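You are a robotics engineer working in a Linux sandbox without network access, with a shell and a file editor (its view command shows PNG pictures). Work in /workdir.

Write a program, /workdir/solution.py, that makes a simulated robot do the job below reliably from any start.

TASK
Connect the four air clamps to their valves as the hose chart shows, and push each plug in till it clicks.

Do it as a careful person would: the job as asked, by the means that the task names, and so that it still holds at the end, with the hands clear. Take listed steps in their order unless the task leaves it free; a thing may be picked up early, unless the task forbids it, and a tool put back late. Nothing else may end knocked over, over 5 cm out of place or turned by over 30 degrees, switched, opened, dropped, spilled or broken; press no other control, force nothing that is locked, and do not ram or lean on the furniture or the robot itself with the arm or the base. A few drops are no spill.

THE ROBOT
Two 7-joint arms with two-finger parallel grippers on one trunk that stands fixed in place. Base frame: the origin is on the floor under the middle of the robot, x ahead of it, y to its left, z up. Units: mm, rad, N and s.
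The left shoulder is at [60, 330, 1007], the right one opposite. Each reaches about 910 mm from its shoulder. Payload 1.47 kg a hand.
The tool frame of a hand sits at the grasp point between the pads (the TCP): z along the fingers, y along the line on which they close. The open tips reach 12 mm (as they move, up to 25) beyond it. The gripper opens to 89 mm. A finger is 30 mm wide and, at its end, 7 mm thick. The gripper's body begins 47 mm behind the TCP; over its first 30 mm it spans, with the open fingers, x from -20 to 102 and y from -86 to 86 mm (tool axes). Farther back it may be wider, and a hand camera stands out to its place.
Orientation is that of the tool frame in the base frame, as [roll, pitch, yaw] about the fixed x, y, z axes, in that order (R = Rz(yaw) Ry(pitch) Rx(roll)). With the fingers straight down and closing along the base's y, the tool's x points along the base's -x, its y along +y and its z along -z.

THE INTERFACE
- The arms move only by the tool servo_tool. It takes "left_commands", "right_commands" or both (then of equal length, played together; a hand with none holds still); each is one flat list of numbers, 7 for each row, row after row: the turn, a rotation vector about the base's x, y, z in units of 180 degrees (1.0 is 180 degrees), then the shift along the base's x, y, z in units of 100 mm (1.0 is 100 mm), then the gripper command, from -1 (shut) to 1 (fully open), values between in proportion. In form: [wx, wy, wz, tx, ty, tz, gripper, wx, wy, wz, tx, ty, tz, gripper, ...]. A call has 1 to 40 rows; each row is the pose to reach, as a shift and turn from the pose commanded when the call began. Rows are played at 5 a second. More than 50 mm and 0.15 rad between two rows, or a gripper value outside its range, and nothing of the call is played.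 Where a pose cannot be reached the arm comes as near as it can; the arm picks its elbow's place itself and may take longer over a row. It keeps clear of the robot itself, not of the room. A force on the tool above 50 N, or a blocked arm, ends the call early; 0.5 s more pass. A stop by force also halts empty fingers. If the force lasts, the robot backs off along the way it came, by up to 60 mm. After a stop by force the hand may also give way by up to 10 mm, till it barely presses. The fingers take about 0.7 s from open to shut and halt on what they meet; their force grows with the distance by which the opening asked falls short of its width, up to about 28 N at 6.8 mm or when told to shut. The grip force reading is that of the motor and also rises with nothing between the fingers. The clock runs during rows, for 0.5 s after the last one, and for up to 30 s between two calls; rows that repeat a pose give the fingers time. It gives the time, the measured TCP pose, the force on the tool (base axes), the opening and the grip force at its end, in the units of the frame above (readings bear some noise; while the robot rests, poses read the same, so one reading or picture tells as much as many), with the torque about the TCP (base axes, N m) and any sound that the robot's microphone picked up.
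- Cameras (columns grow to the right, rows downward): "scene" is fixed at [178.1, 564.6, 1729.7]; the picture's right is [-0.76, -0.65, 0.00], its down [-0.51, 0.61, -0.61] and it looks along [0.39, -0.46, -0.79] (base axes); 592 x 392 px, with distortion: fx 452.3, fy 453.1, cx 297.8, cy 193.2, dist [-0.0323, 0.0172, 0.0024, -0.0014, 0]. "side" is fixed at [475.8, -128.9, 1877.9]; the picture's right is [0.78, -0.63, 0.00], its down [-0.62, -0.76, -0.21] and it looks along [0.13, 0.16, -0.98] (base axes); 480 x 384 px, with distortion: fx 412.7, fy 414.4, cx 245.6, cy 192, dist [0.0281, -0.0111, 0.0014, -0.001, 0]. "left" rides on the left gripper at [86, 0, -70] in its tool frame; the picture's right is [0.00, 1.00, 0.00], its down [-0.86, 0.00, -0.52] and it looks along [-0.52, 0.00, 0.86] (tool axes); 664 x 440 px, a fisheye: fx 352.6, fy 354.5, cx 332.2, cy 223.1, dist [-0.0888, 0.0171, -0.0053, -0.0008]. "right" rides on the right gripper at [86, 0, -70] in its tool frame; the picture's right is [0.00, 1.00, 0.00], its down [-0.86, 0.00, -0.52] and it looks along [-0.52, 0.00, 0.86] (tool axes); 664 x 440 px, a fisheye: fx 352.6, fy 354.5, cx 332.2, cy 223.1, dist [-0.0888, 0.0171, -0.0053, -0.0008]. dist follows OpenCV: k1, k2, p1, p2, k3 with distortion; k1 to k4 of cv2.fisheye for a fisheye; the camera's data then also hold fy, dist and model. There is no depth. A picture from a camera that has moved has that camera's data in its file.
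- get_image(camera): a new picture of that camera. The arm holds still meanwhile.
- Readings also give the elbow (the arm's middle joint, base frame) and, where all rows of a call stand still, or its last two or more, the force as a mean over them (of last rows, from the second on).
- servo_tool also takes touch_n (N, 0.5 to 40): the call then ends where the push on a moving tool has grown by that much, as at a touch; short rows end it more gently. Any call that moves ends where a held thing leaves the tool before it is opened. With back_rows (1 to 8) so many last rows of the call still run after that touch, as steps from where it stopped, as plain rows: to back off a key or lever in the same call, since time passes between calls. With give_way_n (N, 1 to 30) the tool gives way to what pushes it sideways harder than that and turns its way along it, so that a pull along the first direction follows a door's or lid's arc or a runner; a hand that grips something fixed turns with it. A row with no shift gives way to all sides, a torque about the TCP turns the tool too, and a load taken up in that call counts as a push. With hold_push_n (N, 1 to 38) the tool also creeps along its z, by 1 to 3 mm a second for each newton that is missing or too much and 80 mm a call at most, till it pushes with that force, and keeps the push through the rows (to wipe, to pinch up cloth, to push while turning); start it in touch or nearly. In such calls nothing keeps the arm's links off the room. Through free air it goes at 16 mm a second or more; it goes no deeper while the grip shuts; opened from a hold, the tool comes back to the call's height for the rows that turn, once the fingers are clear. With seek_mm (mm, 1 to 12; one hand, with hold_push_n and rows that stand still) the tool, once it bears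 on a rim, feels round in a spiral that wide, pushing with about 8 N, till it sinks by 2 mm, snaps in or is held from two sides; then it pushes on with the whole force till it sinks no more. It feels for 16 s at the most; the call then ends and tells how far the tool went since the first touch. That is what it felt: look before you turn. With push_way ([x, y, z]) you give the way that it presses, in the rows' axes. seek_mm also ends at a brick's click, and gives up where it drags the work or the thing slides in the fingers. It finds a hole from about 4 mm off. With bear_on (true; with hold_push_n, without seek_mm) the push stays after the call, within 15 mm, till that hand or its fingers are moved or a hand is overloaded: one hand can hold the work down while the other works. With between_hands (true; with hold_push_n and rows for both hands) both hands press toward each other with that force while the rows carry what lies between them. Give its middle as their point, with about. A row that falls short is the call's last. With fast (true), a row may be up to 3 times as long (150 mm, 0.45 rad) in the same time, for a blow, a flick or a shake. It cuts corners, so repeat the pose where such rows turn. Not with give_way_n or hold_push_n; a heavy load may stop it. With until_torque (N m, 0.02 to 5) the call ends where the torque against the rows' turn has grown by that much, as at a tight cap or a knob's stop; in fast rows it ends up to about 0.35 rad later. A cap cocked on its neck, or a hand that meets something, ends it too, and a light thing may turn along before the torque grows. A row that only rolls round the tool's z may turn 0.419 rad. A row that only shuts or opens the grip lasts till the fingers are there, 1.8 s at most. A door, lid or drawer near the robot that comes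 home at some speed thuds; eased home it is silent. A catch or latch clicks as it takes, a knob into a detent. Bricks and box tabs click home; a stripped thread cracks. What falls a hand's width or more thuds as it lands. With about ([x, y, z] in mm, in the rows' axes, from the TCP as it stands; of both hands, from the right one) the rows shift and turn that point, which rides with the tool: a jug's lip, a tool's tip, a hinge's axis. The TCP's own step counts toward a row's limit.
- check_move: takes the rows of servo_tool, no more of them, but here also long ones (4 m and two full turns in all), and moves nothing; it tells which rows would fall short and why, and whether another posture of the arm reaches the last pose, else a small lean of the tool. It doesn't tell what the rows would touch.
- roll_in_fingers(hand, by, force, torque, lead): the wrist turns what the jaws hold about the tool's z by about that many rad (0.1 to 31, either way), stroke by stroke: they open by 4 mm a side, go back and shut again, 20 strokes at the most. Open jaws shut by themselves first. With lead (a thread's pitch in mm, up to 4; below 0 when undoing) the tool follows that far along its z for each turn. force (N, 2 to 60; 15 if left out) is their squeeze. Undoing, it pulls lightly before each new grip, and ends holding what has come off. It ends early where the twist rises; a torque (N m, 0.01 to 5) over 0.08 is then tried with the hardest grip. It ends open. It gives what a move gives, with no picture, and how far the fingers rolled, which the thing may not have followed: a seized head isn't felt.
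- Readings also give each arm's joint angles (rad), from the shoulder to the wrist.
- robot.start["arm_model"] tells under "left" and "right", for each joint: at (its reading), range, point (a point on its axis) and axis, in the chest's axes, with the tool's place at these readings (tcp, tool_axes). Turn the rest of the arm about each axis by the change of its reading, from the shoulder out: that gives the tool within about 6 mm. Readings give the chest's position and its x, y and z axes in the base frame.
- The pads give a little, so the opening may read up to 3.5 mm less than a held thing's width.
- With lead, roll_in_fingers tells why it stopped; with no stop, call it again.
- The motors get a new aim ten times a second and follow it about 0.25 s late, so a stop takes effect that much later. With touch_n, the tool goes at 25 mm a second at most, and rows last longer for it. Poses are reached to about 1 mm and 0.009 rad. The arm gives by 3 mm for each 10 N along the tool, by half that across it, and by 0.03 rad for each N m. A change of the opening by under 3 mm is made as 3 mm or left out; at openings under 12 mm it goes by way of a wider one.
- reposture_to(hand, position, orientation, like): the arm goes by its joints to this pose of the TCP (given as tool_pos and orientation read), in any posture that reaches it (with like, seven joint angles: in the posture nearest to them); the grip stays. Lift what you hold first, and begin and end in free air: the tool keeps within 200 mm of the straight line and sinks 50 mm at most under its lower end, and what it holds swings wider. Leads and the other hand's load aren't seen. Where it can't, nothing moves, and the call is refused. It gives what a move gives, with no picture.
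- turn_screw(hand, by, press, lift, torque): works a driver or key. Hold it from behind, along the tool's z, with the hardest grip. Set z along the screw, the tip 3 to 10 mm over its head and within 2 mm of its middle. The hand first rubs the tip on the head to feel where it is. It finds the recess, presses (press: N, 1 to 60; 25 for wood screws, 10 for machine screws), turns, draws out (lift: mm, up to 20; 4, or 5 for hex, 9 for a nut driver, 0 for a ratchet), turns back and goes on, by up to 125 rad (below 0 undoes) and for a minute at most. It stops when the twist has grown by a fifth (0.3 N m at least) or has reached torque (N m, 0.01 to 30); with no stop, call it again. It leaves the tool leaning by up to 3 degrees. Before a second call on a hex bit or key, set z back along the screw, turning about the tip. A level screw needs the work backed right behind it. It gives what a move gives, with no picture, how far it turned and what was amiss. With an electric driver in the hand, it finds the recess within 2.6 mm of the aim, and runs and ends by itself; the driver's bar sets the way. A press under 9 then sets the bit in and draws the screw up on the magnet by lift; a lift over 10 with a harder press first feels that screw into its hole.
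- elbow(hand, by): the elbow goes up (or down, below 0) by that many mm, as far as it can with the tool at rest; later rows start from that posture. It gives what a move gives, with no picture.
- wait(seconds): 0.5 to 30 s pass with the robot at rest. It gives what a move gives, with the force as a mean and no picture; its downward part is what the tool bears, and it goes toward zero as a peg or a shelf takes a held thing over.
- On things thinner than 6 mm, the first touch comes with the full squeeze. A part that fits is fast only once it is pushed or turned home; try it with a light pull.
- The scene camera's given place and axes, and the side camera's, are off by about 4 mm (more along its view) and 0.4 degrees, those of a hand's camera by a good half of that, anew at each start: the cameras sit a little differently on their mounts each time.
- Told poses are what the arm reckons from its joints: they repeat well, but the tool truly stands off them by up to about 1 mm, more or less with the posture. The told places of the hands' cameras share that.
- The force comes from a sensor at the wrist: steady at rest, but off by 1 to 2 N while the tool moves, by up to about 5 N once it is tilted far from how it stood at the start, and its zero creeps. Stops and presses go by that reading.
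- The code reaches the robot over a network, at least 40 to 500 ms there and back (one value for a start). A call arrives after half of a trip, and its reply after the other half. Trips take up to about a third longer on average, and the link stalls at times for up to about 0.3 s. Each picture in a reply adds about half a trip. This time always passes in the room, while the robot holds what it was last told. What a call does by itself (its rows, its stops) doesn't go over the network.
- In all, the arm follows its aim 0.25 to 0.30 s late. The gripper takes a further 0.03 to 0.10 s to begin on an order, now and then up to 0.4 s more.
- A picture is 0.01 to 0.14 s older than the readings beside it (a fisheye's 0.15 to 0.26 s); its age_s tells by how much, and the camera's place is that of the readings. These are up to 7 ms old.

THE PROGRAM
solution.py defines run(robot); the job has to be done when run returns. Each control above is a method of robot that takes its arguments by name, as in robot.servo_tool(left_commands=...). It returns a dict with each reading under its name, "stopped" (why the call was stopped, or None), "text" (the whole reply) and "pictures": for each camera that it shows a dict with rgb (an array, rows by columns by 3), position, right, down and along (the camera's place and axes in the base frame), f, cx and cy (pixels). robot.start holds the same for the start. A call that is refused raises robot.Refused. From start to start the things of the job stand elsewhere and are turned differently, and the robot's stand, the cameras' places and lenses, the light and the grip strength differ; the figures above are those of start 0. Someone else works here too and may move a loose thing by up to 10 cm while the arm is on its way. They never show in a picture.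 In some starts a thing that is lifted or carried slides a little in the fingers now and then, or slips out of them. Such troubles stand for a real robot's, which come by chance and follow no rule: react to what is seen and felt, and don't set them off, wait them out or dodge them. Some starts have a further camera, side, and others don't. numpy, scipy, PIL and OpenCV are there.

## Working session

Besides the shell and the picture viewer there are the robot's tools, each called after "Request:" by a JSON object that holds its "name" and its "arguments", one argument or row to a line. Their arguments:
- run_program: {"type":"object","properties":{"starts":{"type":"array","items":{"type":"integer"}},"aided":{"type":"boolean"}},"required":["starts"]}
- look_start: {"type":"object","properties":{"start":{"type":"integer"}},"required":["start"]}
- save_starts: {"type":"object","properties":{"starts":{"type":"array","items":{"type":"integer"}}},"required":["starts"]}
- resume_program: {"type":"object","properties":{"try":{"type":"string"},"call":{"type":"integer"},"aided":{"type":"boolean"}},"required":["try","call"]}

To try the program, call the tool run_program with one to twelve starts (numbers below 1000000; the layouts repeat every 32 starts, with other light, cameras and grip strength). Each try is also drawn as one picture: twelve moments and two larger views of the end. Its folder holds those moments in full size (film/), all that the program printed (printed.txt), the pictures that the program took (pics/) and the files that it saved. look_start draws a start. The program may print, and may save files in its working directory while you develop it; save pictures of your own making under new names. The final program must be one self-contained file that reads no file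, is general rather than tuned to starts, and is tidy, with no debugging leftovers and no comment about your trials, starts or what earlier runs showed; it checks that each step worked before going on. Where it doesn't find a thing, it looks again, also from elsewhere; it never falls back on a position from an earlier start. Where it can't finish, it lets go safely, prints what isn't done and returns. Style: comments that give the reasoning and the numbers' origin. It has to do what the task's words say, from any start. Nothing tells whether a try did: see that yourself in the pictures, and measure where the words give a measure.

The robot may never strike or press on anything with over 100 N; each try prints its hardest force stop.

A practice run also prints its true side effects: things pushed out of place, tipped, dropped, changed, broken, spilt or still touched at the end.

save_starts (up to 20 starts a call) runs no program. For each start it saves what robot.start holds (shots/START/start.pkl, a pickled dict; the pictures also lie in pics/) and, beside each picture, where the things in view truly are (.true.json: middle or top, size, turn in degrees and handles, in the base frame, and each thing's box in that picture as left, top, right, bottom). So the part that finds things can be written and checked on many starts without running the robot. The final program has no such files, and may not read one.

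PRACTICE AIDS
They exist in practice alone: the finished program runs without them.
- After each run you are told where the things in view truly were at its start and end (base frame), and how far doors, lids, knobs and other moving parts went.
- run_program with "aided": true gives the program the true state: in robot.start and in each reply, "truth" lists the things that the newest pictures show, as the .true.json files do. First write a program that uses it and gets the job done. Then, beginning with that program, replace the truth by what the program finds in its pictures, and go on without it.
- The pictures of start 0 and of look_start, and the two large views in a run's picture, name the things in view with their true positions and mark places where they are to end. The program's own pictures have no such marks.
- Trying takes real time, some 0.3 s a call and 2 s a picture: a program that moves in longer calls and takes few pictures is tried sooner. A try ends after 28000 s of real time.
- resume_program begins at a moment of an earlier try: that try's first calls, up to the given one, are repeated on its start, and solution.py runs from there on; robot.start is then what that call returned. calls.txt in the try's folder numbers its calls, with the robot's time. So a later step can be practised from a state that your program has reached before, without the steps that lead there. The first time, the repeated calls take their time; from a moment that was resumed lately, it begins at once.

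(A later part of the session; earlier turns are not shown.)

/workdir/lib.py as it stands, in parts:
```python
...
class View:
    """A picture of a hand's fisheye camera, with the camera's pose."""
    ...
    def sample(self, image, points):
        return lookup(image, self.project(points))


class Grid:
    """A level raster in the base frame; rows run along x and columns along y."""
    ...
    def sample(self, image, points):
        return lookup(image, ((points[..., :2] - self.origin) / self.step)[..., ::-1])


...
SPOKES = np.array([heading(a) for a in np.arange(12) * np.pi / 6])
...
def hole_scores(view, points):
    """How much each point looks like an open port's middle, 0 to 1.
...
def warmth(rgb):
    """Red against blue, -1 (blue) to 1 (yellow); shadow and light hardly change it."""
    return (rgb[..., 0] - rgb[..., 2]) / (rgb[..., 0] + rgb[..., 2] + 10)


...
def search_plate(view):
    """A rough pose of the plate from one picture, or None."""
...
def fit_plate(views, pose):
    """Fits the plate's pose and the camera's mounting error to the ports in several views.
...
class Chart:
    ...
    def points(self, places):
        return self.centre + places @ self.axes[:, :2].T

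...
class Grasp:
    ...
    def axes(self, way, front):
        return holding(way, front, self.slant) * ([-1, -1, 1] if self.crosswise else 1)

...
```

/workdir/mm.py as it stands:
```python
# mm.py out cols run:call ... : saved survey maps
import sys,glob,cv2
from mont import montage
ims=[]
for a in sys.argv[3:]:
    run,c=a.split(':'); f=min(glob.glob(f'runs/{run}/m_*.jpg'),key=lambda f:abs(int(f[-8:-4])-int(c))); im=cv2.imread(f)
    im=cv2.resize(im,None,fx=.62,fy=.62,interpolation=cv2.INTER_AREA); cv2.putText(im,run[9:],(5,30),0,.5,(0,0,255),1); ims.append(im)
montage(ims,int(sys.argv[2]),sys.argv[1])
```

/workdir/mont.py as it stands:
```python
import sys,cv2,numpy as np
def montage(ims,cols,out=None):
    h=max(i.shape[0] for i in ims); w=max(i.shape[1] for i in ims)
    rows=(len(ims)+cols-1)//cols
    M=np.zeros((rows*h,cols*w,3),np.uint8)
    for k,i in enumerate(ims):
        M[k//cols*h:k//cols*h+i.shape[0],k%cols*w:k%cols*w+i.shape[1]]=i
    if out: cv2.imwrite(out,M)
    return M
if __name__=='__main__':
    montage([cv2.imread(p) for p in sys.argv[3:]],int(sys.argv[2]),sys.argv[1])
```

Request:
{"name": "run_program", "arguments": {
  "starts": [96,97,98,99,100,101,103,104,105,134,139,120]
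}}

```text
start 96: the program ran to its end; ended at 1470 s after 995 calls; force stops 0; side effects: none; picture: runs/034_start96/film.png
truly, at the start (base frame, mm): blue hose middle [618.0, 442.0, 743.0]; blue hose plug middle [582.0, 342.0, 746.0], turned 105.0 degrees; blue hose plug middle [548.0, 360.0, 746.0], turned 52.0 degrees; yellow hose middle [549.0, -259.0, 743.0]; yellow hose plug middle [571.0, -154.0, 746.0], turned 88.0 degrees; yellow hose plug middle [533.0, -153.0, 746.0], turned 88.0 degrees; blue hose middle [664.0, -245.0, 743.0]; blue hose plug middle [660.0, -138.0, 746.0], turned 102.0 degrees; blue hose plug middle [623.0, -146.0, 746.0], turned 102.0 degrees; yellow hose middle [721.0, 461.0, 744.0]; yellow hose plug middle [724.0, 357.0, 746.0], turned -84.0 degrees; yellow hose plug middle [683.0, 364.0, 746.0], turned -109.0 degrees; blue hose middle [836.0, 311.0, 743.0]; blue hose plug middle [817.0, 205.0, 746.0], turned 3.0 degrees; blue hose plug middle [781.0, 219.0, 746.0], turned 41.0 degrees; yellow hose middle [833.0, -189.0, 743.0]
truly, at the end (base frame, mm): blue hose middle [708.0, 153.0, 818.0]; blue hose plug middle [624.0, 218.0, 807.0], turned -132.0 degrees; blue hose plug middle [712.0, 58.0, 807.0], turned 131.0 degrees; yellow hose middle [695.0, 20.0, 814.0]; yellow hose plug middle [624.0, -58.0, 806.0], turned -10.0 degrees; yellow hose plug middle [712.0, 102.0, 806.0], turned 51.0 degrees; blue hose middle [679.0, 62.0, 806.0]; blue hose plug middle [624.0, -22.0, 806.0], turned -8.0 degrees; blue hose plug middle [712.0, 138.0, 806.0], turned 50.0 degrees; yellow hose middle [687.0, 107.0, 837.0]; yellow hose plug middle [711.0, 21.0, 807.0], turned -43.0 degrees; yellow hose plug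 middle [625.0, 182.0, 806.0], turned 5.0 degrees; blue hose middle [703.0, 140.0, 850.0]; blue hose plug middle [712.0, 218.0, 806.0], turned 164.0 degrees; blue hose plug middle [624.0, 138.0, 807.0], turned 132.0 degrees; yellow hose middle [718.0, -2.0, 827.0]
end t=1470 real=2302 calls=995

start 97: the program ran to its end; ended at 1608 s after 1011 calls; force stops 0; side effects: none; picture: runs/034_start97/film.png
truly, at the start (base frame, mm): blue hose middle [573.0, 264.0, 743.0]; blue hose plug middle [569.0, 157.0, 746.0], turned 78.0 degrees; blue hose plug middle [532.0, 165.0, 746.0], turned 78.0 degrees; yellow hose middle [608.0, -430.0, 743.0]; yellow hose plug middle [610.0, -323.0, 746.0], turned 99.0 degrees; yellow hose plug middle [572.0, -329.0, 746.0], turned 99.0 degrees; blue hose middle [730.0, -320.0, 746.0]; blue hose plug middle [806.0, -245.0, 746.0], turned 47.0 degrees; blue hose plug middle [768.0, -242.0, 746.0], turned 160.0 degrees; yellow hose middle [696.0, 273.0, 743.0]; yellow hose plug middle [699.0, 166.0, 746.0], turned 81.0 degrees; yellow hose plug middle [661.0, 172.0, 746.0], turned 81.0 degrees; blue hose middle [761.0, 257.0, 743.0]; blue hose plug middle [770.0, 150.0, 746.0], turned 85.0 degrees; blue hose plug middle [732.0, 153.0, 746.0], turned 84.0 degrees; yellow hose middle [745.0, -435.0, 743.0]
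truly, at the end (base frame, mm): blue hose middle [672.0, -17.0, 818.0]; blue hose plug middle [624.0, 68.0, 806.0], turned -173.0 degrees; blue hose plug middle [711.0, -93.0, 807.0], turned 133.0 degrees; yellow hose middle [685.0, -128.0, 817.0]; yellow hose plug middle [624.0, -209.0, 807.0], turned 13.0 degrees; yellow hose plug middle [712.0, -48.0, 806.0], turned 25.0 degrees; blue hose middle [646.0, -99.0, 828.0]; blue hose plug middle [625.0, -172.0, 806.0], turned -20.0 degrees; blue hose plug middle [712.0, -12.0, 806.0], turned -35.0 degrees; yellow hose middle [681.0, -51.0, 811.0]; yellow hose plug middle [624.0, 32.0, 807.0], turned -174.0 degrees; yellow hose plug middle [712.0, -128.0, 806.0], turned 127.0 degrees; blue hose middle [703.0, -10.0, 849.0]; blue hose plug middle [712.0, 68.0, 806.0], turned -167.0 degrees; blue hose plug middle [625.0, -12.0, 806.0], turned 125.0 degrees; yellow hose middle [700.0, -151.0, 816.0]
trying again: the plug did not go in
end t=1608 real=2530 calls=1011

start 98: the program ran to its end; ended at 1192 s after 847 calls; force stops 0; side effects: none; picture: runs/034_start98/film.png
truly, at the start (base frame, mm): blue hose middle [591.0, 296.0, 743.0]; blue hose plug middle [580.0, 192.0, 746.0], turned -107.0 degrees; blue hose plug middle [557.0, 194.0, 746.0], turned 36.0 degrees; yellow hose middle [593.0, -431.0, 743.0]; yellow hose plug middle [595.0, -324.0, 746.0], turned 88.0 degrees; yellow hose plug middle [560.0, -329.0, 746.0], turned 84.0 degrees; blue hose middle [641.0, -443.0, 744.0]; blue hose plug middle [692.0, -353.0, 746.0], turned 161.0 degrees; blue hose plug middle [661.0, -334.0, 746.0], turned 163.0 degrees; yellow hose middle [625.0, 258.0, 744.0]; yellow hose plug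 middle [672.0, 161.0, 746.0], turned 170.0 degrees; yellow hose plug middle [634.0, 153.0, 746.0], turned -170.0 degrees; blue hose middle [781.0, 166.0, 744.0]; blue hose plug middle [834.0, 77.0, 746.0], turned 88.0 degrees; blue hose plug middle [799.0, 61.0, 746.0], turned 141.0 degrees; yellow hose middle [740.0, -390.0, 743.0]
truly, at the end (base frame, mm): blue hose middle [698.0, -4.0, 813.0]; blue hose plug middle [624.0, 68.0, 806.0], turned -169.0 degrees; blue hose plug middle [711.0, -92.0, 807.0], turned 129.0 degrees; yellow hose middle [699.0, -136.0, 812.0]; yellow hose plug middle [624.0, -208.0, 806.0], turned -16.0 degrees; yellow hose plug middle [712.0, -48.0, 806.0], turned 53.0 degrees; blue hose middle [669.0, -94.0, 809.0]; blue hose plug middle [624.0, -172.0, 807.0], turned -10.0 degrees; blue hose plug middle [712.0, -12.0, 807.0], turned 49.0 degrees; yellow hose middle [684.0, -51.0, 809.0]; yellow hose plug middle [624.0, 32.0, 807.0], turned 173.0 degrees; yellow hose plug middle [712.0, -128.0, 806.0], turned 126.0 degrees; blue hose middle [700.0, -5.0, 847.0]; blue hose plug middle [712.0, 68.0, 806.0], turned -160.0 degrees; blue hose plug middle [624.0, -12.0, 807.0], turned 100.0 degrees; yellow hose middle [708.0, -141.0, 845.0]
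end t=1192 real=1891 calls=847

start 99: the program ran to its end; ended at 1223 s after 883 calls; force stops 1, the hardest at 63 N; side effects: none; picture: runs/034_start99/film.png
truly, at the start (base frame, mm): blue hose middle [580.0, 359.0, 743.0]; blue hose plug middle [589.0, 252.0, 746.0], turned 85.0 degrees; blue hose plug middle [551.0, 256.0, 746.0], turned 84.0 degrees; yellow hose middle [560.0, -381.0, 743.0]; yellow hose plug middle [617.0, -290.0, 746.0], turned 68.0 degrees; yellow hose plug middle [581.0, -276.0, 746.0], turned 68.0 degrees; blue hose middle [705.0, -355.0, 743.0]; blue hose plug middle [701.0, -248.0, 746.0], turned 102.0 degrees; blue hose plug middle [664.0, -256.0, 746.0], turned 102.0 degrees; yellow hose middle [653.0, 314.0, 743.0]; yellow hose plug middle [686.0, 212.0, 746.0], turned 97.0 degrees; yellow hose plug middle [648.0, 207.0, 746.0], turned 97.0 degrees; blue hose middle [787.0, 343.0, 743.0]; blue hose plug middle [778.0, 237.0, 746.0], turned -106.0 degrees; blue hose plug middle [738.0, 246.0, 746.0], turned 2.0 degrees; yellow hose middle [764.0, -397.0, 743.0]
truly, at the end (base frame, mm): blue hose middle [695.0, 44.0, 813.0]; blue hose plug middle [625.0, 118.0, 806.0], turned -161.0 degrees; blue hose plug middle [711.0, -42.0, 807.0], turned 132.0 degrees; yellow hose middle [689.0, -89.0, 815.0]; yellow hose plug middle [624.0, -159.0, 806.0], turned -4.0 degrees; yellow hose plug middle [712.0, 2.0, 806.0], turned 49.0 degrees; blue hose middle [703.0, -58.0, 816.0]; blue hose plug middle [624.0, -123.0, 806.0], turned -7.0 degrees; blue hose plug middle [711.0, 38.0, 807.0], turned 25.0 degrees; yellow hose middle [670.0, 2.0, 811.0]; yellow hose plug middle [624.0, 81.0, 807.0], turned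 -169.0 degrees; yellow hose plug middle [712.0, -78.0, 806.0], turned 126.0 degrees; blue hose middle [705.0, 80.0, 847.0]; blue hose plug middle [712.0, 118.0, 806.0], turned -159.0 degrees; blue hose plug middle [624.0, 37.0, 807.0], turned 124.0 degrees; yellow hose middle [675.0, -130.0, 900.0]
trying again: the right arm fell short of a pose (stopped in row 3 (right hand): the force on the tool passed its limit at 63 N (the readings are from after the stop); the commanded pose is now the measured one)
end t=1223 real=1900 calls=883

start 100: the program ran to its end; ended at 1366 s after 970 calls; force stops 0; side effects: none; picture: runs/034_start100/film.png
truly, at the start (base frame, mm): blue hose middle [637.0, 323.0, 744.0]; blue hose plug middle [627.0, 216.0, 746.0], turned -116.0 degrees; blue hose plug middle [590.0, 225.0, 746.0], turned 157.0 degrees; yellow hose middle [628.0, -360.0, 743.0]; yellow hose plug middle [620.0, -254.0, 746.0], turned 104.0 degrees; yellow hose plug middle [583.0, -263.0, 746.0], turned 104.0 degrees; blue hose middle [779.0, -241.0, 746.0]; blue hose plug middle [820.0, -144.0, 746.0], turned 98.0 degrees; blue hose plug middle [783.0, -135.0, 746.0], turned 74.0 degrees; yellow hose middle [663.0, 328.0, 743.0]; yellow hose plug middle [705.0, 227.0, 746.0], turned 26.0 degrees; yellow hose plug middle [667.0, 223.0, 746.0], turned 24.0 degrees; blue hose middle [768.0, 326.0, 743.0]; blue hose plug middle [780.0, 220.0, 746.0], turned 86.0 degrees; blue hose plug middle [742.0, 222.0, 746.0], turned 86.0 degrees; yellow hose middle [741.0, -407.0, 743.0]
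truly, at the end (base frame, mm): blue hose middle [699.0, 44.0, 812.0]; blue hose plug middle [625.0, 118.0, 806.0], turned -162.0 degrees; blue hose plug middle [712.0, -42.0, 806.0], turned 132.0 degrees; yellow hose middle [691.0, -84.0, 823.0]; yellow hose plug middle [624.0, -159.0, 806.0], turned -3.0 degrees; yellow hose plug middle [712.0, 2.0, 806.0], turned 57.0 degrees; blue hose middle [706.0, -59.0, 816.0]; blue hose plug middle [624.0, -122.0, 806.0], turned -11.0 degrees; blue hose plug middle [712.0, 38.0, 806.0], turned 48.0 degrees; yellow hose middle [679.0, 64.0, 885.0]; yellow hose plug middle [712.0, 82.0, 806.0], turned -163.0 degrees; yellow hose plug middle [625.0, 2.0, 806.0], turned 65.0 degrees; blue hose middle [699.0, 38.0, 852.0]; blue hose plug middle [712.0, 118.0, 806.0], turned -172.0 degrees; blue hose plug middle [625.0, 38.0, 806.0], turned 124.0 degrees; yellow hose middle [703.0, -82.0, 854.0]
trying again: a hose's second plug is not in sight
end t=1366 real=2112 calls=970

start 101: the program ran to its end; ended at 1704 s after 1039 calls; force stops 0; side effects: none; picture: runs/034_start101/film.png
truly, at the start (base frame, mm): blue hose middle [610.0, 324.0, 743.0]; blue hose plug middle [617.0, 217.0, 746.0], turned 84.0 degrees; blue hose plug middle [580.0, 222.0, 746.0], turned 83.0 degrees; yellow hose middle [518.0, -333.0, 743.0]; yellow hose plug middle [558.0, -234.0, 746.0], turned 78.0 degrees; yellow hose plug middle [521.0, -226.0, 746.0], turned 78.0 degrees; blue hose middle [657.0, -397.0, 743.0]; blue hose plug middle [682.0, -294.0, 746.0], turned 87.0 degrees; blue hose plug middle [644.0, -291.0, 746.0], turned 86.0 degrees; yellow hose middle [755.0, 219.0, 743.0]; yellow hose plug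 middle [825.0, 138.0, 746.0], turned 101.0 degrees; yellow hose plug middle [792.0, 119.0, 746.0], turned 82.0 degrees; blue hose middle [717.0, 321.0, 744.0]; blue hose plug middle [756.0, 222.0, 746.0], turned -78.0 degrees; blue hose plug middle [723.0, 214.0, 746.0], turned -80.0 degrees; yellow hose middle [770.0, -346.0, 743.0]
truly, at the end (base frame, mm): blue hose middle [699.0, 48.0, 811.0]; blue hose plug middle [624.0, 118.0, 806.0], turned -163.0 degrees; blue hose plug middle [712.0, -42.0, 807.0], turned 132.0 degrees; yellow hose middle [696.0, -86.0, 814.0]; yellow hose plug middle [624.0, -159.0, 807.0], turned 4.0 degrees; yellow hose plug middle [711.0, 2.0, 807.0], turned 53.0 degrees; blue hose middle [703.0, -59.0, 817.0]; blue hose plug middle [624.0, -122.0, 806.0], turned -8.0 degrees; blue hose plug middle [711.0, 38.0, 807.0], turned 48.0 degrees; yellow hose middle [667.0, 83.0, 838.0]; yellow hose plug middle [712.0, 81.0, 807.0], turned -136.0 degrees; yellow hose plug middle [625.0, 2.0, 806.0], turned 135.0 degrees; blue hose middle [708.0, 44.0, 839.0]; blue hose plug middle [625.0, 38.0, 806.0], turned -115.0 degrees; blue hose plug middle [712.0, 118.0, 806.0], turned 13.0 degrees; yellow hose middle [704.0, -81.0, 849.0]
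trying again: the fingers shut to 0.0 mm, which is not one hose
end t=1704 real=2625 calls=1039

start 103: the program ran to its end; ended at 1865 s after 1149 calls; force stops 0; side effects: none; picture: runs/034_start103/film.png
truly, at the start (base frame, mm): blue hose middle [527.0, 230.0, 743.0]; blue hose plug middle [567.0, 130.0, 746.0], turned 102.0 degrees; blue hose plug middle [529.0, 122.0, 746.0], turned 101.0 degrees; yellow hose middle [604.0, -479.0, 745.0]; yellow hose plug middle [565.0, -377.0, 746.0], turned 30.0 degrees; yellow hose plug middle [551.0, -392.0, 746.0], turned 45.0 degrees; blue hose middle [646.0, -488.0, 743.0]; blue hose plug middle [675.0, -387.0, 746.0], turned 77.0 degrees; blue hose plug middle [646.0, -381.0, 746.0], turned 91.0 degrees; yellow hose middle [710.0, 254.0, 743.0]; yellow hose plug middle [704.0, 147.0, 746.0], turned 76.0 degrees; yellow hose plug middle [667.0, 155.0, 746.0], turned 76.0 degrees; blue hose middle [773.0, 209.0, 743.0]; blue hose plug middle [782.0, 102.0, 746.0], turned 84.0 degrees; blue hose plug middle [744.0, 106.0, 746.0], turned 84.0 degrees; yellow hose middle [705.0, -495.0, 743.0]
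truly, at the end (base frame, mm): blue hose middle [671.0, -66.0, 817.0]; blue hose plug middle [624.0, 18.0, 807.0], turned -179.0 degrees; blue hose plug middle [712.0, -142.0, 806.0], turned 122.0 degrees; yellow hose middle [714.0, -189.0, 858.0]; yellow hose plug middle [624.0, -178.0, 807.0], turned -49.0 degrees; yellow hose plug middle [712.0, -258.0, 806.0], turned 168.0 degrees; blue hose middle [710.0, -160.0, 854.0]; blue hose plug middle [712.0, -222.0, 806.0], turned -13.0 degrees; blue hose plug middle [624.0, -142.0, 806.0], turned 47.0 degrees; yellow hose middle [681.0, -93.0, 822.0]; yellow hose plug middle [624.0, -18.0, 806.0], turned -172.0 degrees; yellow hose plug middle [712.0, -179.0, 807.0], turned 154.0 degrees; blue hose middle [700.0, -59.0, 854.0]; blue hose plug middle [712.0, 18.0, 806.0], turned -170.0 degrees; blue hose plug middle [624.0, -62.0, 806.0], turned 125.0 degrees; yellow hose middle [697.0, -177.0, 839.0]
trying again: a hose's second plug is not in sight
trying again: the fingers shut to 13.2 mm, which is not one hose
trying again: the fingers shut to 11.7 mm, which is not one hose
end t=1864 real=2797 calls=1149

start 104: the program ran to its end; ended at 1376 s after 1000 calls; force stops 0; side effects: none; picture: runs/034_start104/film.png
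truly, at the start (base frame, mm): blue hose middle [580.0, 370.0, 743.0]; blue hose plug middle [576.0, 263.0, 746.0], turned 85.0 degrees; blue hose plug middle [543.0, 271.0, 746.0], turned 76.0 degrees; yellow hose middle [487.0, -331.0, 741.0]; yellow hose plug middle [561.0, -253.0, 746.0], turned -26.0 degrees; yellow hose plug middle [529.0, -233.0, 746.0], turned -42.0 degrees; blue hose middle [605.0, -298.0, 743.0]; blue hose plug middle [624.0, -193.0, 746.0], turned 90.0 degrees; blue hose plug middle [586.0, -193.0, 746.0], turned 90.0 degrees; yellow hose middle [680.0, 393.0, 744.0]; yellow hose plug middle [701.0, 290.0, 746.0], turned -74.0 degrees; yellow hose plug middle [666.0, 291.0, 746.0], turned -120.0 degrees; blue hose middle [833.0, 289.0, 746.0]; blue hose plug middle [836.0, 182.0, 746.0], turned 92.0 degrees; blue hose plug middle [798.0, 190.0, 746.0], turned 73.0 degrees; yellow hose middle [774.0, -311.0, 744.0]
truly, at the end (base frame, mm): blue hose middle [701.0, 94.0, 810.0]; blue hose plug middle [624.0, 168.0, 807.0], turned -150.0 degrees; blue hose plug middle [712.0, 8.0, 806.0], turned 134.0 degrees; yellow hose middle [674.0, -29.0, 818.0]; yellow hose plug middle [624.0, -108.0, 807.0], turned -12.0 degrees; yellow hose plug middle [712.0, 52.0, 806.0], turned 53.0 degrees; blue hose middle [678.0, 12.0, 807.0]; blue hose plug middle [624.0, -72.0, 807.0], turned -6.0 degrees; blue hose plug middle [712.0, 88.0, 807.0], turned 82.0 degrees; yellow hose middle [702.0, 59.0, 841.0]; yellow hose plug middle [712.0, -28.0, 806.0], turned -57.0 degrees; yellow hose plug middle [624.0, 132.0, 806.0], turned 4.0 degrees; blue hose middle [718.0, 126.0, 822.0]; blue hose plug middle [625.0, 88.0, 806.0], turned -115.0 degrees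; blue hose plug middle [712.0, 167.0, 807.0], turned -159.0 degrees; yellow hose middle [679.0, -91.0, 879.0]
end t=1376 real=2239 calls=1000

start 105: the program ran to its end; ended at 1293 s after 852 calls; force stops 0; side effects: none; picture: runs/034_start105/film.png
truly, at the start (base frame, mm): blue hose middle [624.0, 305.0, 743.0]; blue hose plug middle [623.0, 198.0, 746.0], turned 110.0 degrees; blue hose plug middle [586.0, 205.0, 746.0], turned 79.0 degrees; yellow hose middle [566.0, -338.0, 743.0]; yellow hose plug middle [625.0, -249.0, 746.0], turned 66.0 degrees; yellow hose plug middle [591.0, -233.0, 746.0], turned 66.0 degrees; blue hose middle [681.0, -363.0, 743.0]; blue hose plug middle [700.0, -258.0, 746.0], turned 98.0 degrees; blue hose plug middle [662.0, -258.0, 746.0], turned 75.0 degrees; yellow hose middle [663.0, 366.0, 744.0]; yellow hose plug middle [673.0, 260.0, 746.0], turned -121.0 degrees; yellow hose plug middle [644.0, 266.0, 746.0], turned -107.0 degrees; blue hose middle [737.0, 301.0, 743.0]; blue hose plug middle [769.0, 198.0, 746.0], turned 109.0 degrees; blue hose plug middle [731.0, 194.0, 746.0], turned 63.0 degrees; yellow hose middle [814.0, -280.0, 743.0]
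truly, at the end (base frame, mm): blue hose middle [720.0, 68.0, 876.0]; blue hose plug middle [625.0, 38.0, 807.0], turned -114.0 degrees; blue hose plug middle [712.0, 118.0, 806.0], turned 132.0 degrees; yellow hose middle [696.0, -86.0, 813.0]; yellow hose plug middle [624.0, -158.0, 806.0], turned -9.0 degrees; yellow hose plug middle [711.0, 2.0, 807.0], turned 47.0 degrees; blue hose middle [703.0, -58.0, 818.0]; blue hose plug middle [624.0, -122.0, 807.0], turned -2.0 degrees; blue hose plug middle [712.0, 38.0, 806.0], turned 59.0 degrees; yellow hose middle [675.0, -3.0, 810.0]; yellow hose plug middle [711.0, -79.0, 807.0], turned -77.0 degrees; yellow hose plug middle [625.0, 82.0, 806.0], turned -14.0 degrees; blue hose middle [671.0, 35.0, 820.0]; blue hose plug middle [624.0, 118.0, 807.0], turned 177.0 degrees; blue hose plug middle [711.0, -43.0, 806.0], turned 124.0 degrees; yellow hose middle [642.0, -144.0, 835.0]
end t=1293 real=2035 calls=852

start 134: the program ran to its end; ended at 59 s after 38 calls; force stops 0; side effects: none; picture: runs/034_start134/film.png
truly, at the start (base frame, mm): blue hose middle [580.0, 416.0, 743.0]; blue hose plug middle [607.0, 312.0, 746.0], turned 94.0 degrees; blue hose plug middle [569.0, 309.0, 746.0], turned 94.0 degrees; yellow hose middle [614.0, -338.0, 744.0]; yellow hose plug middle [598.0, -235.0, 746.0], turned -166.0 degrees; yellow hose plug middle [562.0, -242.0, 746.0], turned 175.0 degrees; blue hose middle [674.0, -369.0, 745.0]; blue hose plug middle [688.0, -261.0, 746.0], turned -46.0 degrees; blue hose plug middle [666.0, -268.0, 746.0], turned -88.0 degrees; yellow hose middle [698.0, 351.0, 743.0]; yellow hose plug middle [694.0, 244.0, 746.0], turned 77.0 degrees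; yellow hose plug middle [657.0, 253.0, 746.0], turned 77.0 degrees; blue hose middle [865.0, 275.0, 743.0]; blue hose plug middle [849.0, 169.0, 746.0], turned 141.0 degrees; blue hose plug middle [814.0, 181.0, 746.0], turned 145.0 degrees; yellow hose middle [713.0, -356.0, 744.0]
truly, at the end (base frame, mm): blue hose middle [580.0, 416.0, 743.0]; blue hose plug middle [607.0, 312.0, 746.0], turned 94.0 degrees; blue hose plug middle [569.0, 309.0, 746.0], turned 94.0 degrees; yellow hose middle [614.0, -338.0, 744.0]; yellow hose plug middle [598.0, -235.0, 746.0], turned -166.0 degrees; yellow hose plug middle [562.0, -242.0, 746.0], turned 175.0 degrees; blue hose middle [674.0, -369.0, 745.0]; blue hose plug middle [688.0, -261.0, 746.0], turned -46.0 degrees; blue hose plug middle [666.0, -268.0, 746.0], turned -88.0 degrees; yellow hose middle [698.0, 351.0, 743.0]; yellow hose plug middle [694.0, 244.0, 746.0], turned 77.0 degrees; yellow hose plug middle [657.0, 253.0, 746.0], turned 77.0 degrees; blue hose middle [865.0, 275.0, 743.0]; blue hose plug middle [849.0, 169.0, 746.0], turned 141.0 degrees; blue hose plug middle [814.0, 181.0, 746.0], turned 145.0 degrees; yellow hose middle [713.0, -356.0, 744.0]
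giving up: the plate with the ports was not found
not done, no plug in: clamp 1 blue, clamp 1 yellow, clamp 2 blue, clamp 2 yellow, clamp 3 blue, clamp 3 yellow, clamp 4 blue, clamp 4 yellow, valve 1 blue, valve 1 yellow, valve 2 blue, valve 2 yellow, valve 3 blue, valve 3 yellow, valve 4 blue, valve 4 yellow
end t=59 real=69 calls=38

start 139: the program ran to its end; ended at 1657 s after 1029 calls; force stops 0; side effects: none; picture: runs/034_start139/film.png
truly, at the start (base frame, mm): blue hose middle [642.0, 199.0, 743.0]; blue hose plug middle [621.0, 94.0, 746.0], turned 69.0 degrees; blue hose plug middle [586.0, 108.0, 746.0], turned 68.0 degrees; yellow hose middle [608.0, -489.0, 744.0]; yellow hose plug middle [626.0, -387.0, 746.0], turned -56.0 degrees; yellow hose plug middle [589.0, -379.0, 746.0], turned 50.0 degrees; blue hose middle [660.0, -509.0, 745.0]; blue hose plug middle [701.0, -406.0, 746.0], turned 141.0 degrees; blue hose plug middle [662.0, -406.0, 746.0], turned -9.0 degrees; yellow hose middle [777.0, 88.0, 743.0]; yellow hose plug middle [822.0, -4.0, 746.0], turned 110.0 degrees; yellow hose plug middle [785.0, -15.0, 746.0], turned 32.0 degrees; blue hose middle [769.0, 279.0, 743.0]; blue hose plug middle [761.0, 172.0, 746.0], turned 91.0 degrees; blue hose plug middle [724.0, 181.0, 746.0], turned 75.0 degrees; yellow hose middle [747.0, -438.0, 744.0]
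truly, at the end (base frame, mm): blue hose middle [698.0, -51.0, 811.0]; blue hose plug middle [624.0, 18.0, 806.0], turned -170.0 degrees; blue hose plug middle [712.0, -142.0, 806.0], turned 126.0 degrees; yellow hose middle [697.0, -186.0, 812.0]; yellow hose plug middle [624.0, -259.0, 807.0], turned -22.0 degrees; yellow hose plug middle [712.0, -98.0, 806.0], turned 85.0 degrees; blue hose middle [704.0, -165.0, 821.0]; blue hose plug middle [624.0, -222.0, 807.0], turned -35.0 degrees; blue hose plug middle [712.0, -63.0, 808.0], turned 26.0 degrees; yellow hose middle [710.0, -82.0, 805.0]; yellow hose plug middle [625.0, -18.0, 806.0], turned -171.0 degrees; yellow hose plug middle [712.0, -178.0, 807.0], turned 155.0 degrees; blue hose middle [689.0, -35.0, 895.0]; blue hose plug middle [712.0, 18.0, 806.0], turned -161.0 degrees; blue hose plug middle [625.0, -62.0, 806.0], turned 125.0 degrees; yellow hose middle [710.0, -210.0, 840.0]
trying again: a hose's second plug is not in sight
end t=1657 real=2565 calls=1029

start 120: the program ran to its end; ended at 1419 s after 1069 calls; force stops 0; side effects: none; picture: runs/034_start120/film.png
truly, at the start (base frame, mm): blue hose middle [558.0, 364.0, 743.0]; blue hose plug middle [592.0, 262.0, 746.0], turned 98.0 degrees; blue hose plug middle [554.0, 257.0, 746.0], turned 98.0 degrees; yellow hose middle [625.0, -300.0, 744.0]; yellow hose plug middle [611.0, -195.0, 746.0], turned -167.0 degrees; yellow hose plug middle [579.0, -203.0, 746.0], turned -180.0 degrees; blue hose middle [683.0, -343.0, 744.0]; blue hose plug middle [696.0, -230.0, 746.0], turned 88.0 degrees; blue hose plug middle [668.0, -248.0, 746.0], turned -97.0 degrees; yellow hose middle [653.0, 349.0, 743.0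]; yellow hose plug middle [680.0, 245.0, 746.0], turned 94.0 degrees; yellow hose plug middle [642.0, 243.0, 746.0], turned 94.0 degrees; blue hose middle [741.0, 363.0, 743.0]; blue hose plug middle [772.0, 260.0, 746.0], turned 97.0 degrees; blue hose plug middle [734.0, 256.0, 746.0], turned 96.0 degrees; yellow hose middle [742.0, -351.0, 743.0]
truly, at the end (base frame, mm): blue hose middle [701.0, 94.0, 814.0]; blue hose plug middle [624.0, 168.0, 806.0], turned -175.0 degrees; blue hose plug middle [711.0, 8.0, 807.0], turned 128.0 degrees; yellow hose middle [685.0, -47.0, 829.0]; yellow hose plug middle [624.0, -108.0, 807.0], turned -23.0 degrees; yellow hose plug middle [712.0, 52.0, 806.0], turned 50.0 degrees; blue hose middle [705.0, -11.0, 811.0]; blue hose plug middle [625.0, -72.0, 806.0], turned 76.0 degrees; blue hose plug middle [712.0, 88.0, 808.0], turned 49.0 degrees; yellow hose middle [709.0, 50.0, 838.0]; yellow hose plug middle [625.0, 132.0, 807.0], turned -179.0 degrees; yellow hose plug middle [711.0, -29.0, 807.0], turned 125.0 degrees; blue hose middle [685.0, 85.0, 833.0]; blue hose plug middle [711.0, 168.0, 807.0], turned 163.0 degrees; blue hose plug middle [624.0, 88.0, 807.0], turned 123.0 degrees; yellow hose middle [696.0, -50.0, 891.0]
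trying again: the plug did not go in
end t=1419 real=2388 calls=1069
```

```bash
cd /workdir; cut -c1-200 runs/034_start134/log.txt; ls runs/034_start134/pics | grep png; grep -n -B14 -A4 "63 N" runs/034_start99/log.txt | cut -c1-220 | head -50
```

```text
   0.0 #0 > park 
   2.8 #1     repos 0 [ 380.8 -519.2 1080. ] F [-0.1 -0.1 -0.4] w 88.8 q [ 0.1 -0.4 -0.5  2.1 -0.2  1.5 -1.9]   
   3.6 #2     servo 1 [ 379.5 -520.1 1080. ] F [-0.1 -0.1 -0.3] w 88.8 q [ 0.1 -0.4 -0.5  2.1 -0.2  1.5 -1.9]   
   3.6 #2 > find_plate 
   5.5 #3     repos 0 [ 578.4   72.9 1001.2] F [ 0.4 -0.1 -0.3] w 88.8 q [ 0.5  0.4 -0.1  1.4  0.2  1.4 -2.8]   
   6.4 #4     servo 1 [ 577.9   72.9 1002.7] F [ 0.2  0.1 -0.1] w 88.8 q [ 0.5  0.4 -0.1  1.4  0.2  1.4 -2.8]   
   9.3 #7     repos 0 [632.6  72.5 952.7] F [0.2 0.  0.1] w 88.8 q [ 0.4  0.5 -0.1  1.5  0.5  1.2 -2.7]   
  10.2 #8     servo 1 [631.6  71.7 945. ] F [0.3 0.  0.1] w 88.8 q [ 0.4  0.5 -0.1  1.5  0.5  1.2 -2.7]   
  13.0 #11     repos 0 [651.3 114.9 946.4] F [ 0.2  0.3 -0.2] w 88.8 q [ 0.2  0.5 -0.1  1.7  1.   1.1 -2.1]   
  13.8 #12     servo 1 [650.7 113.3 942.9] F [0.3 0.3 0. ] w 88.8 q [ 0.2  0.5 -0.1  1.7  1.1  1.1 -2.1]   
  19.2 #15     repos 0 [637.4  34.9 951.2] F [-0.1  0.2 -0.1] w 88.8 q [ 0.8  0.3 -0.3  1.8 -0.2  0.5  0.7]   
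  20.0 #16     servo 1 [637.5  35.  950.7] F [0.1 0.  0.1] w 88.8 q [ 0.8  0.3 -0.3  1.8 -0.2  0.5  0.7]   
  21.1 #18 > park 
  25.3 #19     repos 0 [ 380.   520.4 1080. ] F [0.3 0.  0.1] w 88.8 q [ 0.1 -0.4 -0.5  2.1 -0.2  1.5 -1.9]   
  26.1 #20     servo 1 [ 380.5  520.2 1080. ] F [0.4 0.  0.3] w 88.8 q [ 0.1 -0.4 -0.5  2.1 -0.2  1.5 -1.9]   
  26.1 #20 > find_plate 
  28.0 #21     repos 0 [ 577.8  -69.8 1000.9] F [ 0.1 -0.2 -0.5] w 88.8 q [ 0.5  0.4 -0.1  1.4  0.1  1.4 -2.8]   
  28.9 #22     servo 1 [ 578.4  -75.8 1002.5] F [ 0.3 -0.1  0. ] w 88.8 q [ 0.5  0.4 -0.1  1.4  0.2  1.4 -2.8]   
  32.6 #25     repos 0 [ 575.9   32.2 1006.6] F [ 0.2 -0.3  0.6] w 88.8 q [ 0.4  0.5  0.1  1.3  0.4  1.3 -2.8]   
  34.3 #26     servo 1 [ 574.9   33.4 1004.7] F [0.3 0.  0. ] w 88.8 q [ 0.4  0.5  0.1  1.4  0.4  1.3 -2.8]   
  43.3 #29     repos 0 [ 574.1 -255.4 1001.4] F [ 0.  -0.2  0.1] w 88.8 q [ 0.6  0.2 -0.5  1.7 -0.   1.3  2.9]   
  44.2 #30     servo 1 [ 574.3 -254.3 1001.5] F [ 0.2 -0.1  0. ] w 88.8 q [ 0.7  0.2 -0.5  1.7 -0.   1.3  2.9]   
  53.1 #33     repos 0 [ 578.2  -23.4 1001.7] F [-0.2 -0.4 -0.4] w 88.8 q [ 0.5  0.5 -0.   1.3  0.1  1.4 -2.7]   
  54.0 #34     servo 1 [ 578.1  -22.5 1001.6] F [-0.1 -0.4 -0.2] w 88.8 q [ 0.5  0.5 -0.   1.3  0.1  1.4 -2.7]   
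  55.1 #36 ! find_plate the plate with the ports was not found
  55.1 #36 PRINT giving up: the plate with the ports was not found
  55.1 #36 > park 
  57.8 #37     repos 0 [ 378.8 -520.6 1079. ] F [ 0.1  0.2 -0.3] w 88.8 q [ 0.1 -0.4 -0.5  2.1 -0.2  1.4 -1.9]   
  58.6 #38     servo 1 [ 381.2 -519.5 1081.1] F [ 0.   0.2 -0.1] w 88.8 q [ 0.1 -0.4 -0.5  2.1 -0.2  1.5 -1.9]   
  58.6 #38 PRINT not done, no plug in: clamp 1 blue, clamp 1 yellow, clamp 2 blue, clamp 2 yellow, clamp 3 blue, clamp 3 yellow, clamp 4 blue, clamp 4 yellow, valve 1 blue, valve 1 yellow, valve 2 blu
  58.6 #38 PRINT end t=59 real=69 calls=38
000_left.png
000_right.png
000_scene.png
000_side.png
007_left.png
012_left.png
016_left.png
021_left.png
028_right.png
033_right.png
038_right.png
043_right.png
564- 697.6 #508     servo 2 [ 646.  -107.8  951.6] F [ 0.4  0.2 -0.9] w 21.6 q [ 0.6  0.3 -0.2  1.9 -0.6  0.6 -2. ]   
565- 699.4 #509     repos 0 [ 687.4 -380.2 1003.6] F [ 0.3  0.3 -0.8] w 21.6 q [ 0.1  0.6 -0.3  1.1  0.3  1.4 -1.8]   
566- 700.2 #510     servo 1 [ 687.9 -380.3 1004.4] F [ 0.1  0.3 -0.6] w 21.6 q [ 0.1  0.6 -0.3  1.1  0.3  1.5 -1.8]   
567- 701.6 #511     servo 2 [ 688.  -380.3 1004.6] F [ 0.3  0.3 -0.8] w 88.3 q [ 0.1  0.6 -0.3  1.1  0.3  1.5 -1.8]   
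568- 704.6 #514     servo 5 [ 688.2 -322.2  971.6] F [ 0.4  0.1 -0.7] w 88.3 q [-0.2  0.7 -0.1  1.2  0.7  1.5 -2. ]   
569- 705.9 #516 > finish r . (V4b C3b)
570- 705.9 #516 plugs (b(729,-217,-97|0.85) y(775,-301,97|0.69) y(738,-303,91|0.59))
571- 705.9 #516 anchor_cost b(729,-217,-97|0.85) 2.8
572- 705.9 #516 < free_end = b(729,-217,-97|0.85)
573- 705.9 #516 clutter 0.00 u 345
574- 705.9 #516 < bring r . b(729,-217,-97|0.85) (EC3b) = False
575- 705.9 #516 > tow ([ 731.8 -193.3  768.8] R) (([ 731.8 -193.3  845.8] R) ([ 71
576- 707.8 #517     repos 0 [ 732.  -193.7  947.1] F [ 0.4 -0.1 -0.8] w 88.3 q [ 0.   0.6 -0.1  1.5  1.   1.  -1.8]   
577- 709.0 #518     servo 3 [ 732.3 -192.   829.3] F [ 0.2  0.2 -0.8] w 88.3 q [ 0.   0.8 -0.   1.5  1.1  0.9 -2. ]   
578: 710.1 #519     servo 3 [ 723.4 -195.   799.2] F [-0.7 -0.6 -1. ] w 47.5 q [ 0.   0.8 -0.   1.5  1.1  1.  -2.1] stopped in row 3 (right hand): the force on the tool passed its limit at 63 N (the readings are from aft
579: 710.1 #519 ! tow the right arm fell short of a pose (stopped in row 3 (right hand): the force on the tool passed its limit at 63 N (the readings are from after the stop); the commanded pose is now the measured one)
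580: 710.1 #519 ! finish the right arm fell short of a pose (stopped in row 3 (right hand): the force on the tool passed its limit at 63 N (the readings are from after the stop); the commanded pose is now the measured on
581: 710.1 #519 PRINT trying again: the right arm fell short of a pose (stopped in row 3 (right hand): the force on the tool passed its limit at 63 N (the readings are from after the stop); the commanded pose is now the 
582- 716.0 #520     servo 2 [ 715.7 -192.1  803.4] F [-26.7  -5.1  11.5] w 25.1 q [ 0.   0.8 -0.   1.5  1.1  1.  -2.1]   
583- 717.5 #521     servo 4 [ 725.2 -193.3  944.9] F [ 0.3  0.1 -0.8] w 20.5 q [ 0.   0.6 -0.   1.5  1.   1.1 -1.8]   
584- 718.3 #522     servo 1 [ 715.3 -191.2  946.6] F [ 0.3  0.4 -0.9] w 20.5 q [ 0.   0.6 -0.   1.5  1.   1.1 -1.8]   
585- 720.7 #523     repos 0 [ 636.9 -414.3  961. ] F [ 0.3  0.4 -1. ] w 20.5 q [ 0.2  0.3 -0.5  1.8  0.4  0.9 -2. ]   
```

```bash
cd /workdir && python3 - <<'E'
import cv2,numpy as np
from mont import montage
montage([cv2.imread(f'runs/034_start134/pics/{n}.png') for n in ('007_left','028_right','033_right','043_right')],2,'v/a.png')
E
python3 mm.py v/b.png 1 034_start99:516
```

```text
(no output)
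```

View /workdir/v/a.png

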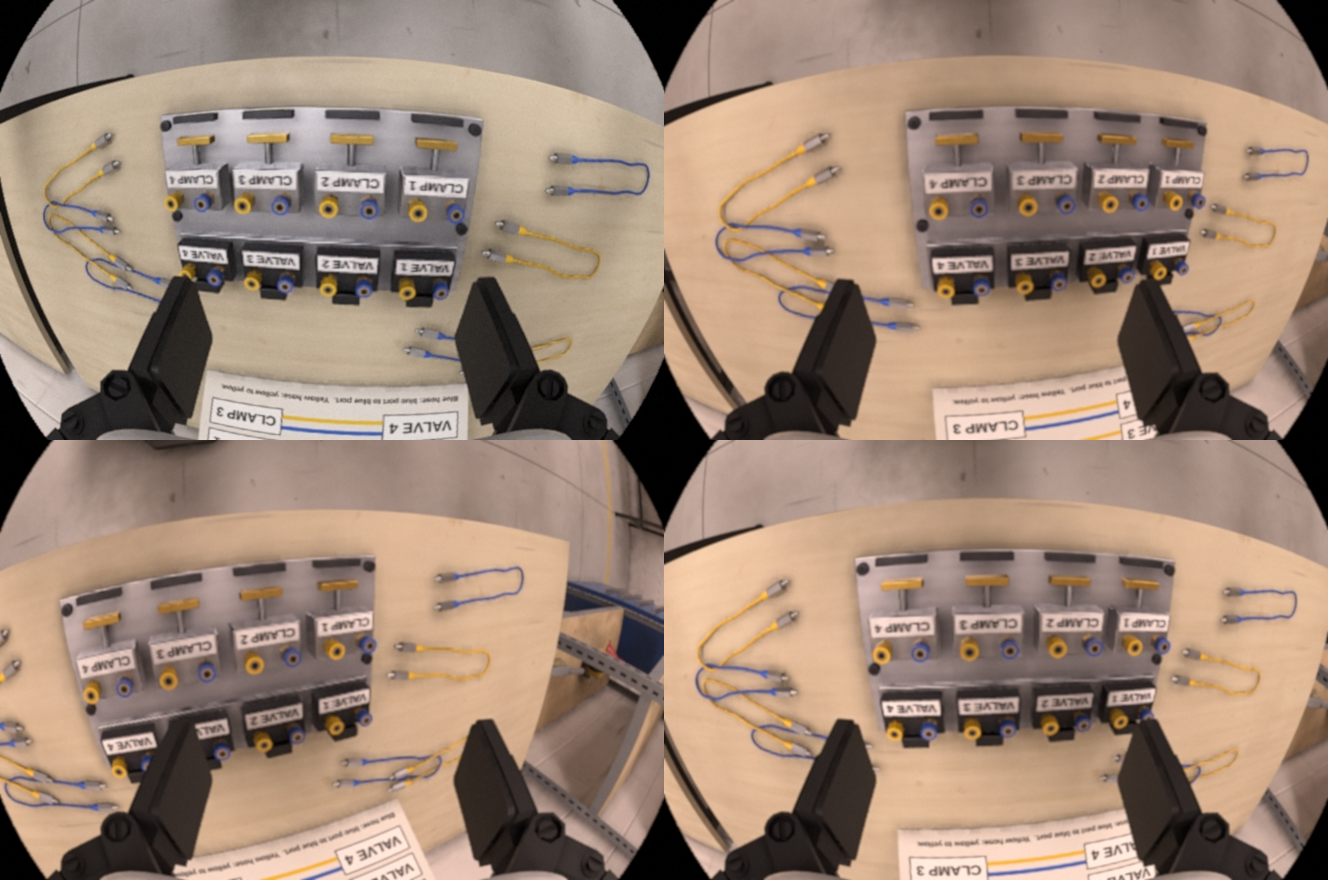

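View /workdir/v/b.png

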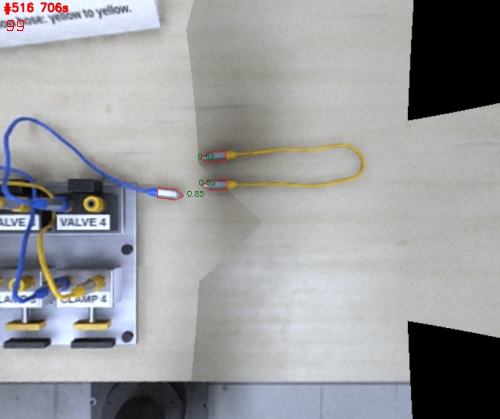

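```bash
cd /workdir && cat pv.py | head -30; cat > t32.py <<'E'
import sys,glob,json,cv2,numpy as np
from multiprocessing import Pool
import lib
from lib import *
def load(f):
    d=json.load(open(f[:-4]+'.json')); d['rgb']=cv2.imread(f)[...,::-1]; return d
def one(a):
    run,h=a
    fs=sorted(glob.glob(f'{run}/pics/*_{h}.png'),key=lambda f:int(f.split('/')[-1].split('_')[0]))[1:5]
    if len(fs)<4: return None
    V=[View(load(f)) for f in fs]
    pose=search_plate(V[0])
    if pose is None: return run,h,None
    plate,mount,n=fit_plate(V,pose)
    patch=Grid((-1.5,1.6),(-1.5,1.6),0,.5).points.reshape(-1,3)
    hs=[np.median(hole_scores(v,plate.mouths[:,None]+patch).max(1)) for v in V]
    col=V[3].sample(warmth(V[3].rgb),plate.mouths[:,None]+6.3*SPOKES).mean(1)
    g=plate.centre+np.array([[-115,y,15-53] for y in (-80,0,80)])@plate.axes.T
    grey=V[3].sample(V[3].rgb,g).mean(0)
    return run,h,n,hs,np.median(col[::2]),np.median(col[1::2]),grey,warmth(grey),np.median(warmth(V[0].rgb))
if __name__=='__main__':
    runs=sorted(r for p in ('030','032','034') for r in glob.glob(f'runs/{p}_*'))
    with Pool(8) as p: R=[r for r in p.map(one,[(r,h) for r in runs for h in ('left','right')]) if r]
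    for r in R:
        if r[2] is None: print(r)
    R=[r for r in R if r[2]]
    for key in (lambda r:r[3][0],lambda r:r[7],lambda r:-r[7]):
        for r in sorted(R,key=key)[:6]: print(r[0][5:],r[1],r[2],np.round(r[3],2),'b%.2f y%.2f'%r[4:6],r[6].round(),'%.2f %.2f'%r[7:9])
        print()
    print(np.percentile([r[3][0] for r in R],[0,10,50,90,100]))
E
nproc; time python3 t32.py
```

```text
# pv.py out run:port ... : crops of a port in the run's last three pictures
import sys
from rr import *
from mont import montage
P={'%s%d%s'%(p[0][0].upper(),p[1]+1,p[2][0]):p for p in PORTS}
ims=[]
for a in sys.argv[2:]:
    run,port=a.split(':')
    for f in files(run)[-3:]:
        h='left' if 'left' in f else 'right'; pl,m=calib(run,h); v=View(load(f),m); uv=v.project(pl.mouth(P[port])+10*UP)
        c=cv2.resize(cv2.getRectSubPix(cv2.imread(f),(70,70),tuple(map(float,uv))),None,fx=3,fy=3,interpolation=cv2.INTER_CUBIC); cv2.putText(c,a[9:],(3,14),0,.45,(0,0,255),1); ims.append(c)
montage(ims,6,sys.argv[1])
2
('runs/034_start134', 'right', None)
034_start104 right 63 [0.44 0.49 0.56 0.58] b-0.22 y0.43 [136. 137. 149.] -0.04 0.02
030_start78 left 62 [0.47 0.55 0.59 0.62] b-0.16 y0.41 [245. 245. 243.] 0.00 0.07
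034_start103 left 60 [0.48 0.53 0.52 0.53] b-0.09 y0.43 [252. 246. 246.] 0.01 0.13
030_start79 left 62 [0.48 0.55 0.59 0.61] b-0.18 y0.41 [227. 228. 226.] 0.00 0.06
030_start78 right 61 [0.49 0.52 0.57 0.61] b-0.16 y0.45 [179. 178. 178.] 0.00 0.06
034_start99 left 62 [0.5  0.55 0.59 0.63] b-0.15 y0.41 [248. 245. 247.] 0.00 0.07

034_start100 right 62 [0.58 0.58 0.68 0.64] b-0.31 y0.42 [164. 174. 185.] -0.06 -0.01
034_start104 right 63 [0.44 0.49 0.56 0.58] b-0.22 y0.43 [136. 137. 149.] -0.04 0.02
032_start112 right 62 [0.58 0.58 0.65 0.65] b-0.26 y0.45 [154. 159. 166.] -0.04 0.02
034_start104 left 62 [0.57 0.6  0.64 0.66] b-0.27 y0.43 [202. 207. 216.] -0.03 0.02
032_start102 right 63 [0.58 0.59 0.64 0.66] b-0.29 y0.47 [164. 166. 174.] -0.03 0.04
034_start98 left 62 [0.54 0.57 0.58 0.63] b-0.21 y0.38 [242. 254. 255.] -0.02 0.05

030_start85 left 61 [0.56 0.58 0.6  0.64] b-0.13 y0.46 [250. 234. 226.] 0.05 0.15
030_start84 right 61 [0.54 0.58 0.63 0.64] b-0.12 y0.51 [191. 180. 174.] 0.04 0.14
032_start106 right 63 [0.56 0.6  0.64 0.66] b-0.19 y0.51 [144. 135. 132.] 0.04 0.11
030_start77 left 63 [0.53 0.58 0.61 0.64] b-0.13 y0.45 [249. 238. 231.] 0.04 0.11
034_start98 right 62 [0.6  0.59 0.66 0.67] b-0.19 y0.51 [210. 203. 195.] 0.04 0.11
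032_start91 right 61 [0.58 0.58 0.65 0.65] b-0.16 y0.50 [181. 173. 169.] 0.03 0.12

[0.44442618 0.50332135 0.56155133 0.59449017 0.62207866]
real	0m24.863s
user	0m40.896s
sys	0m7.030s
```

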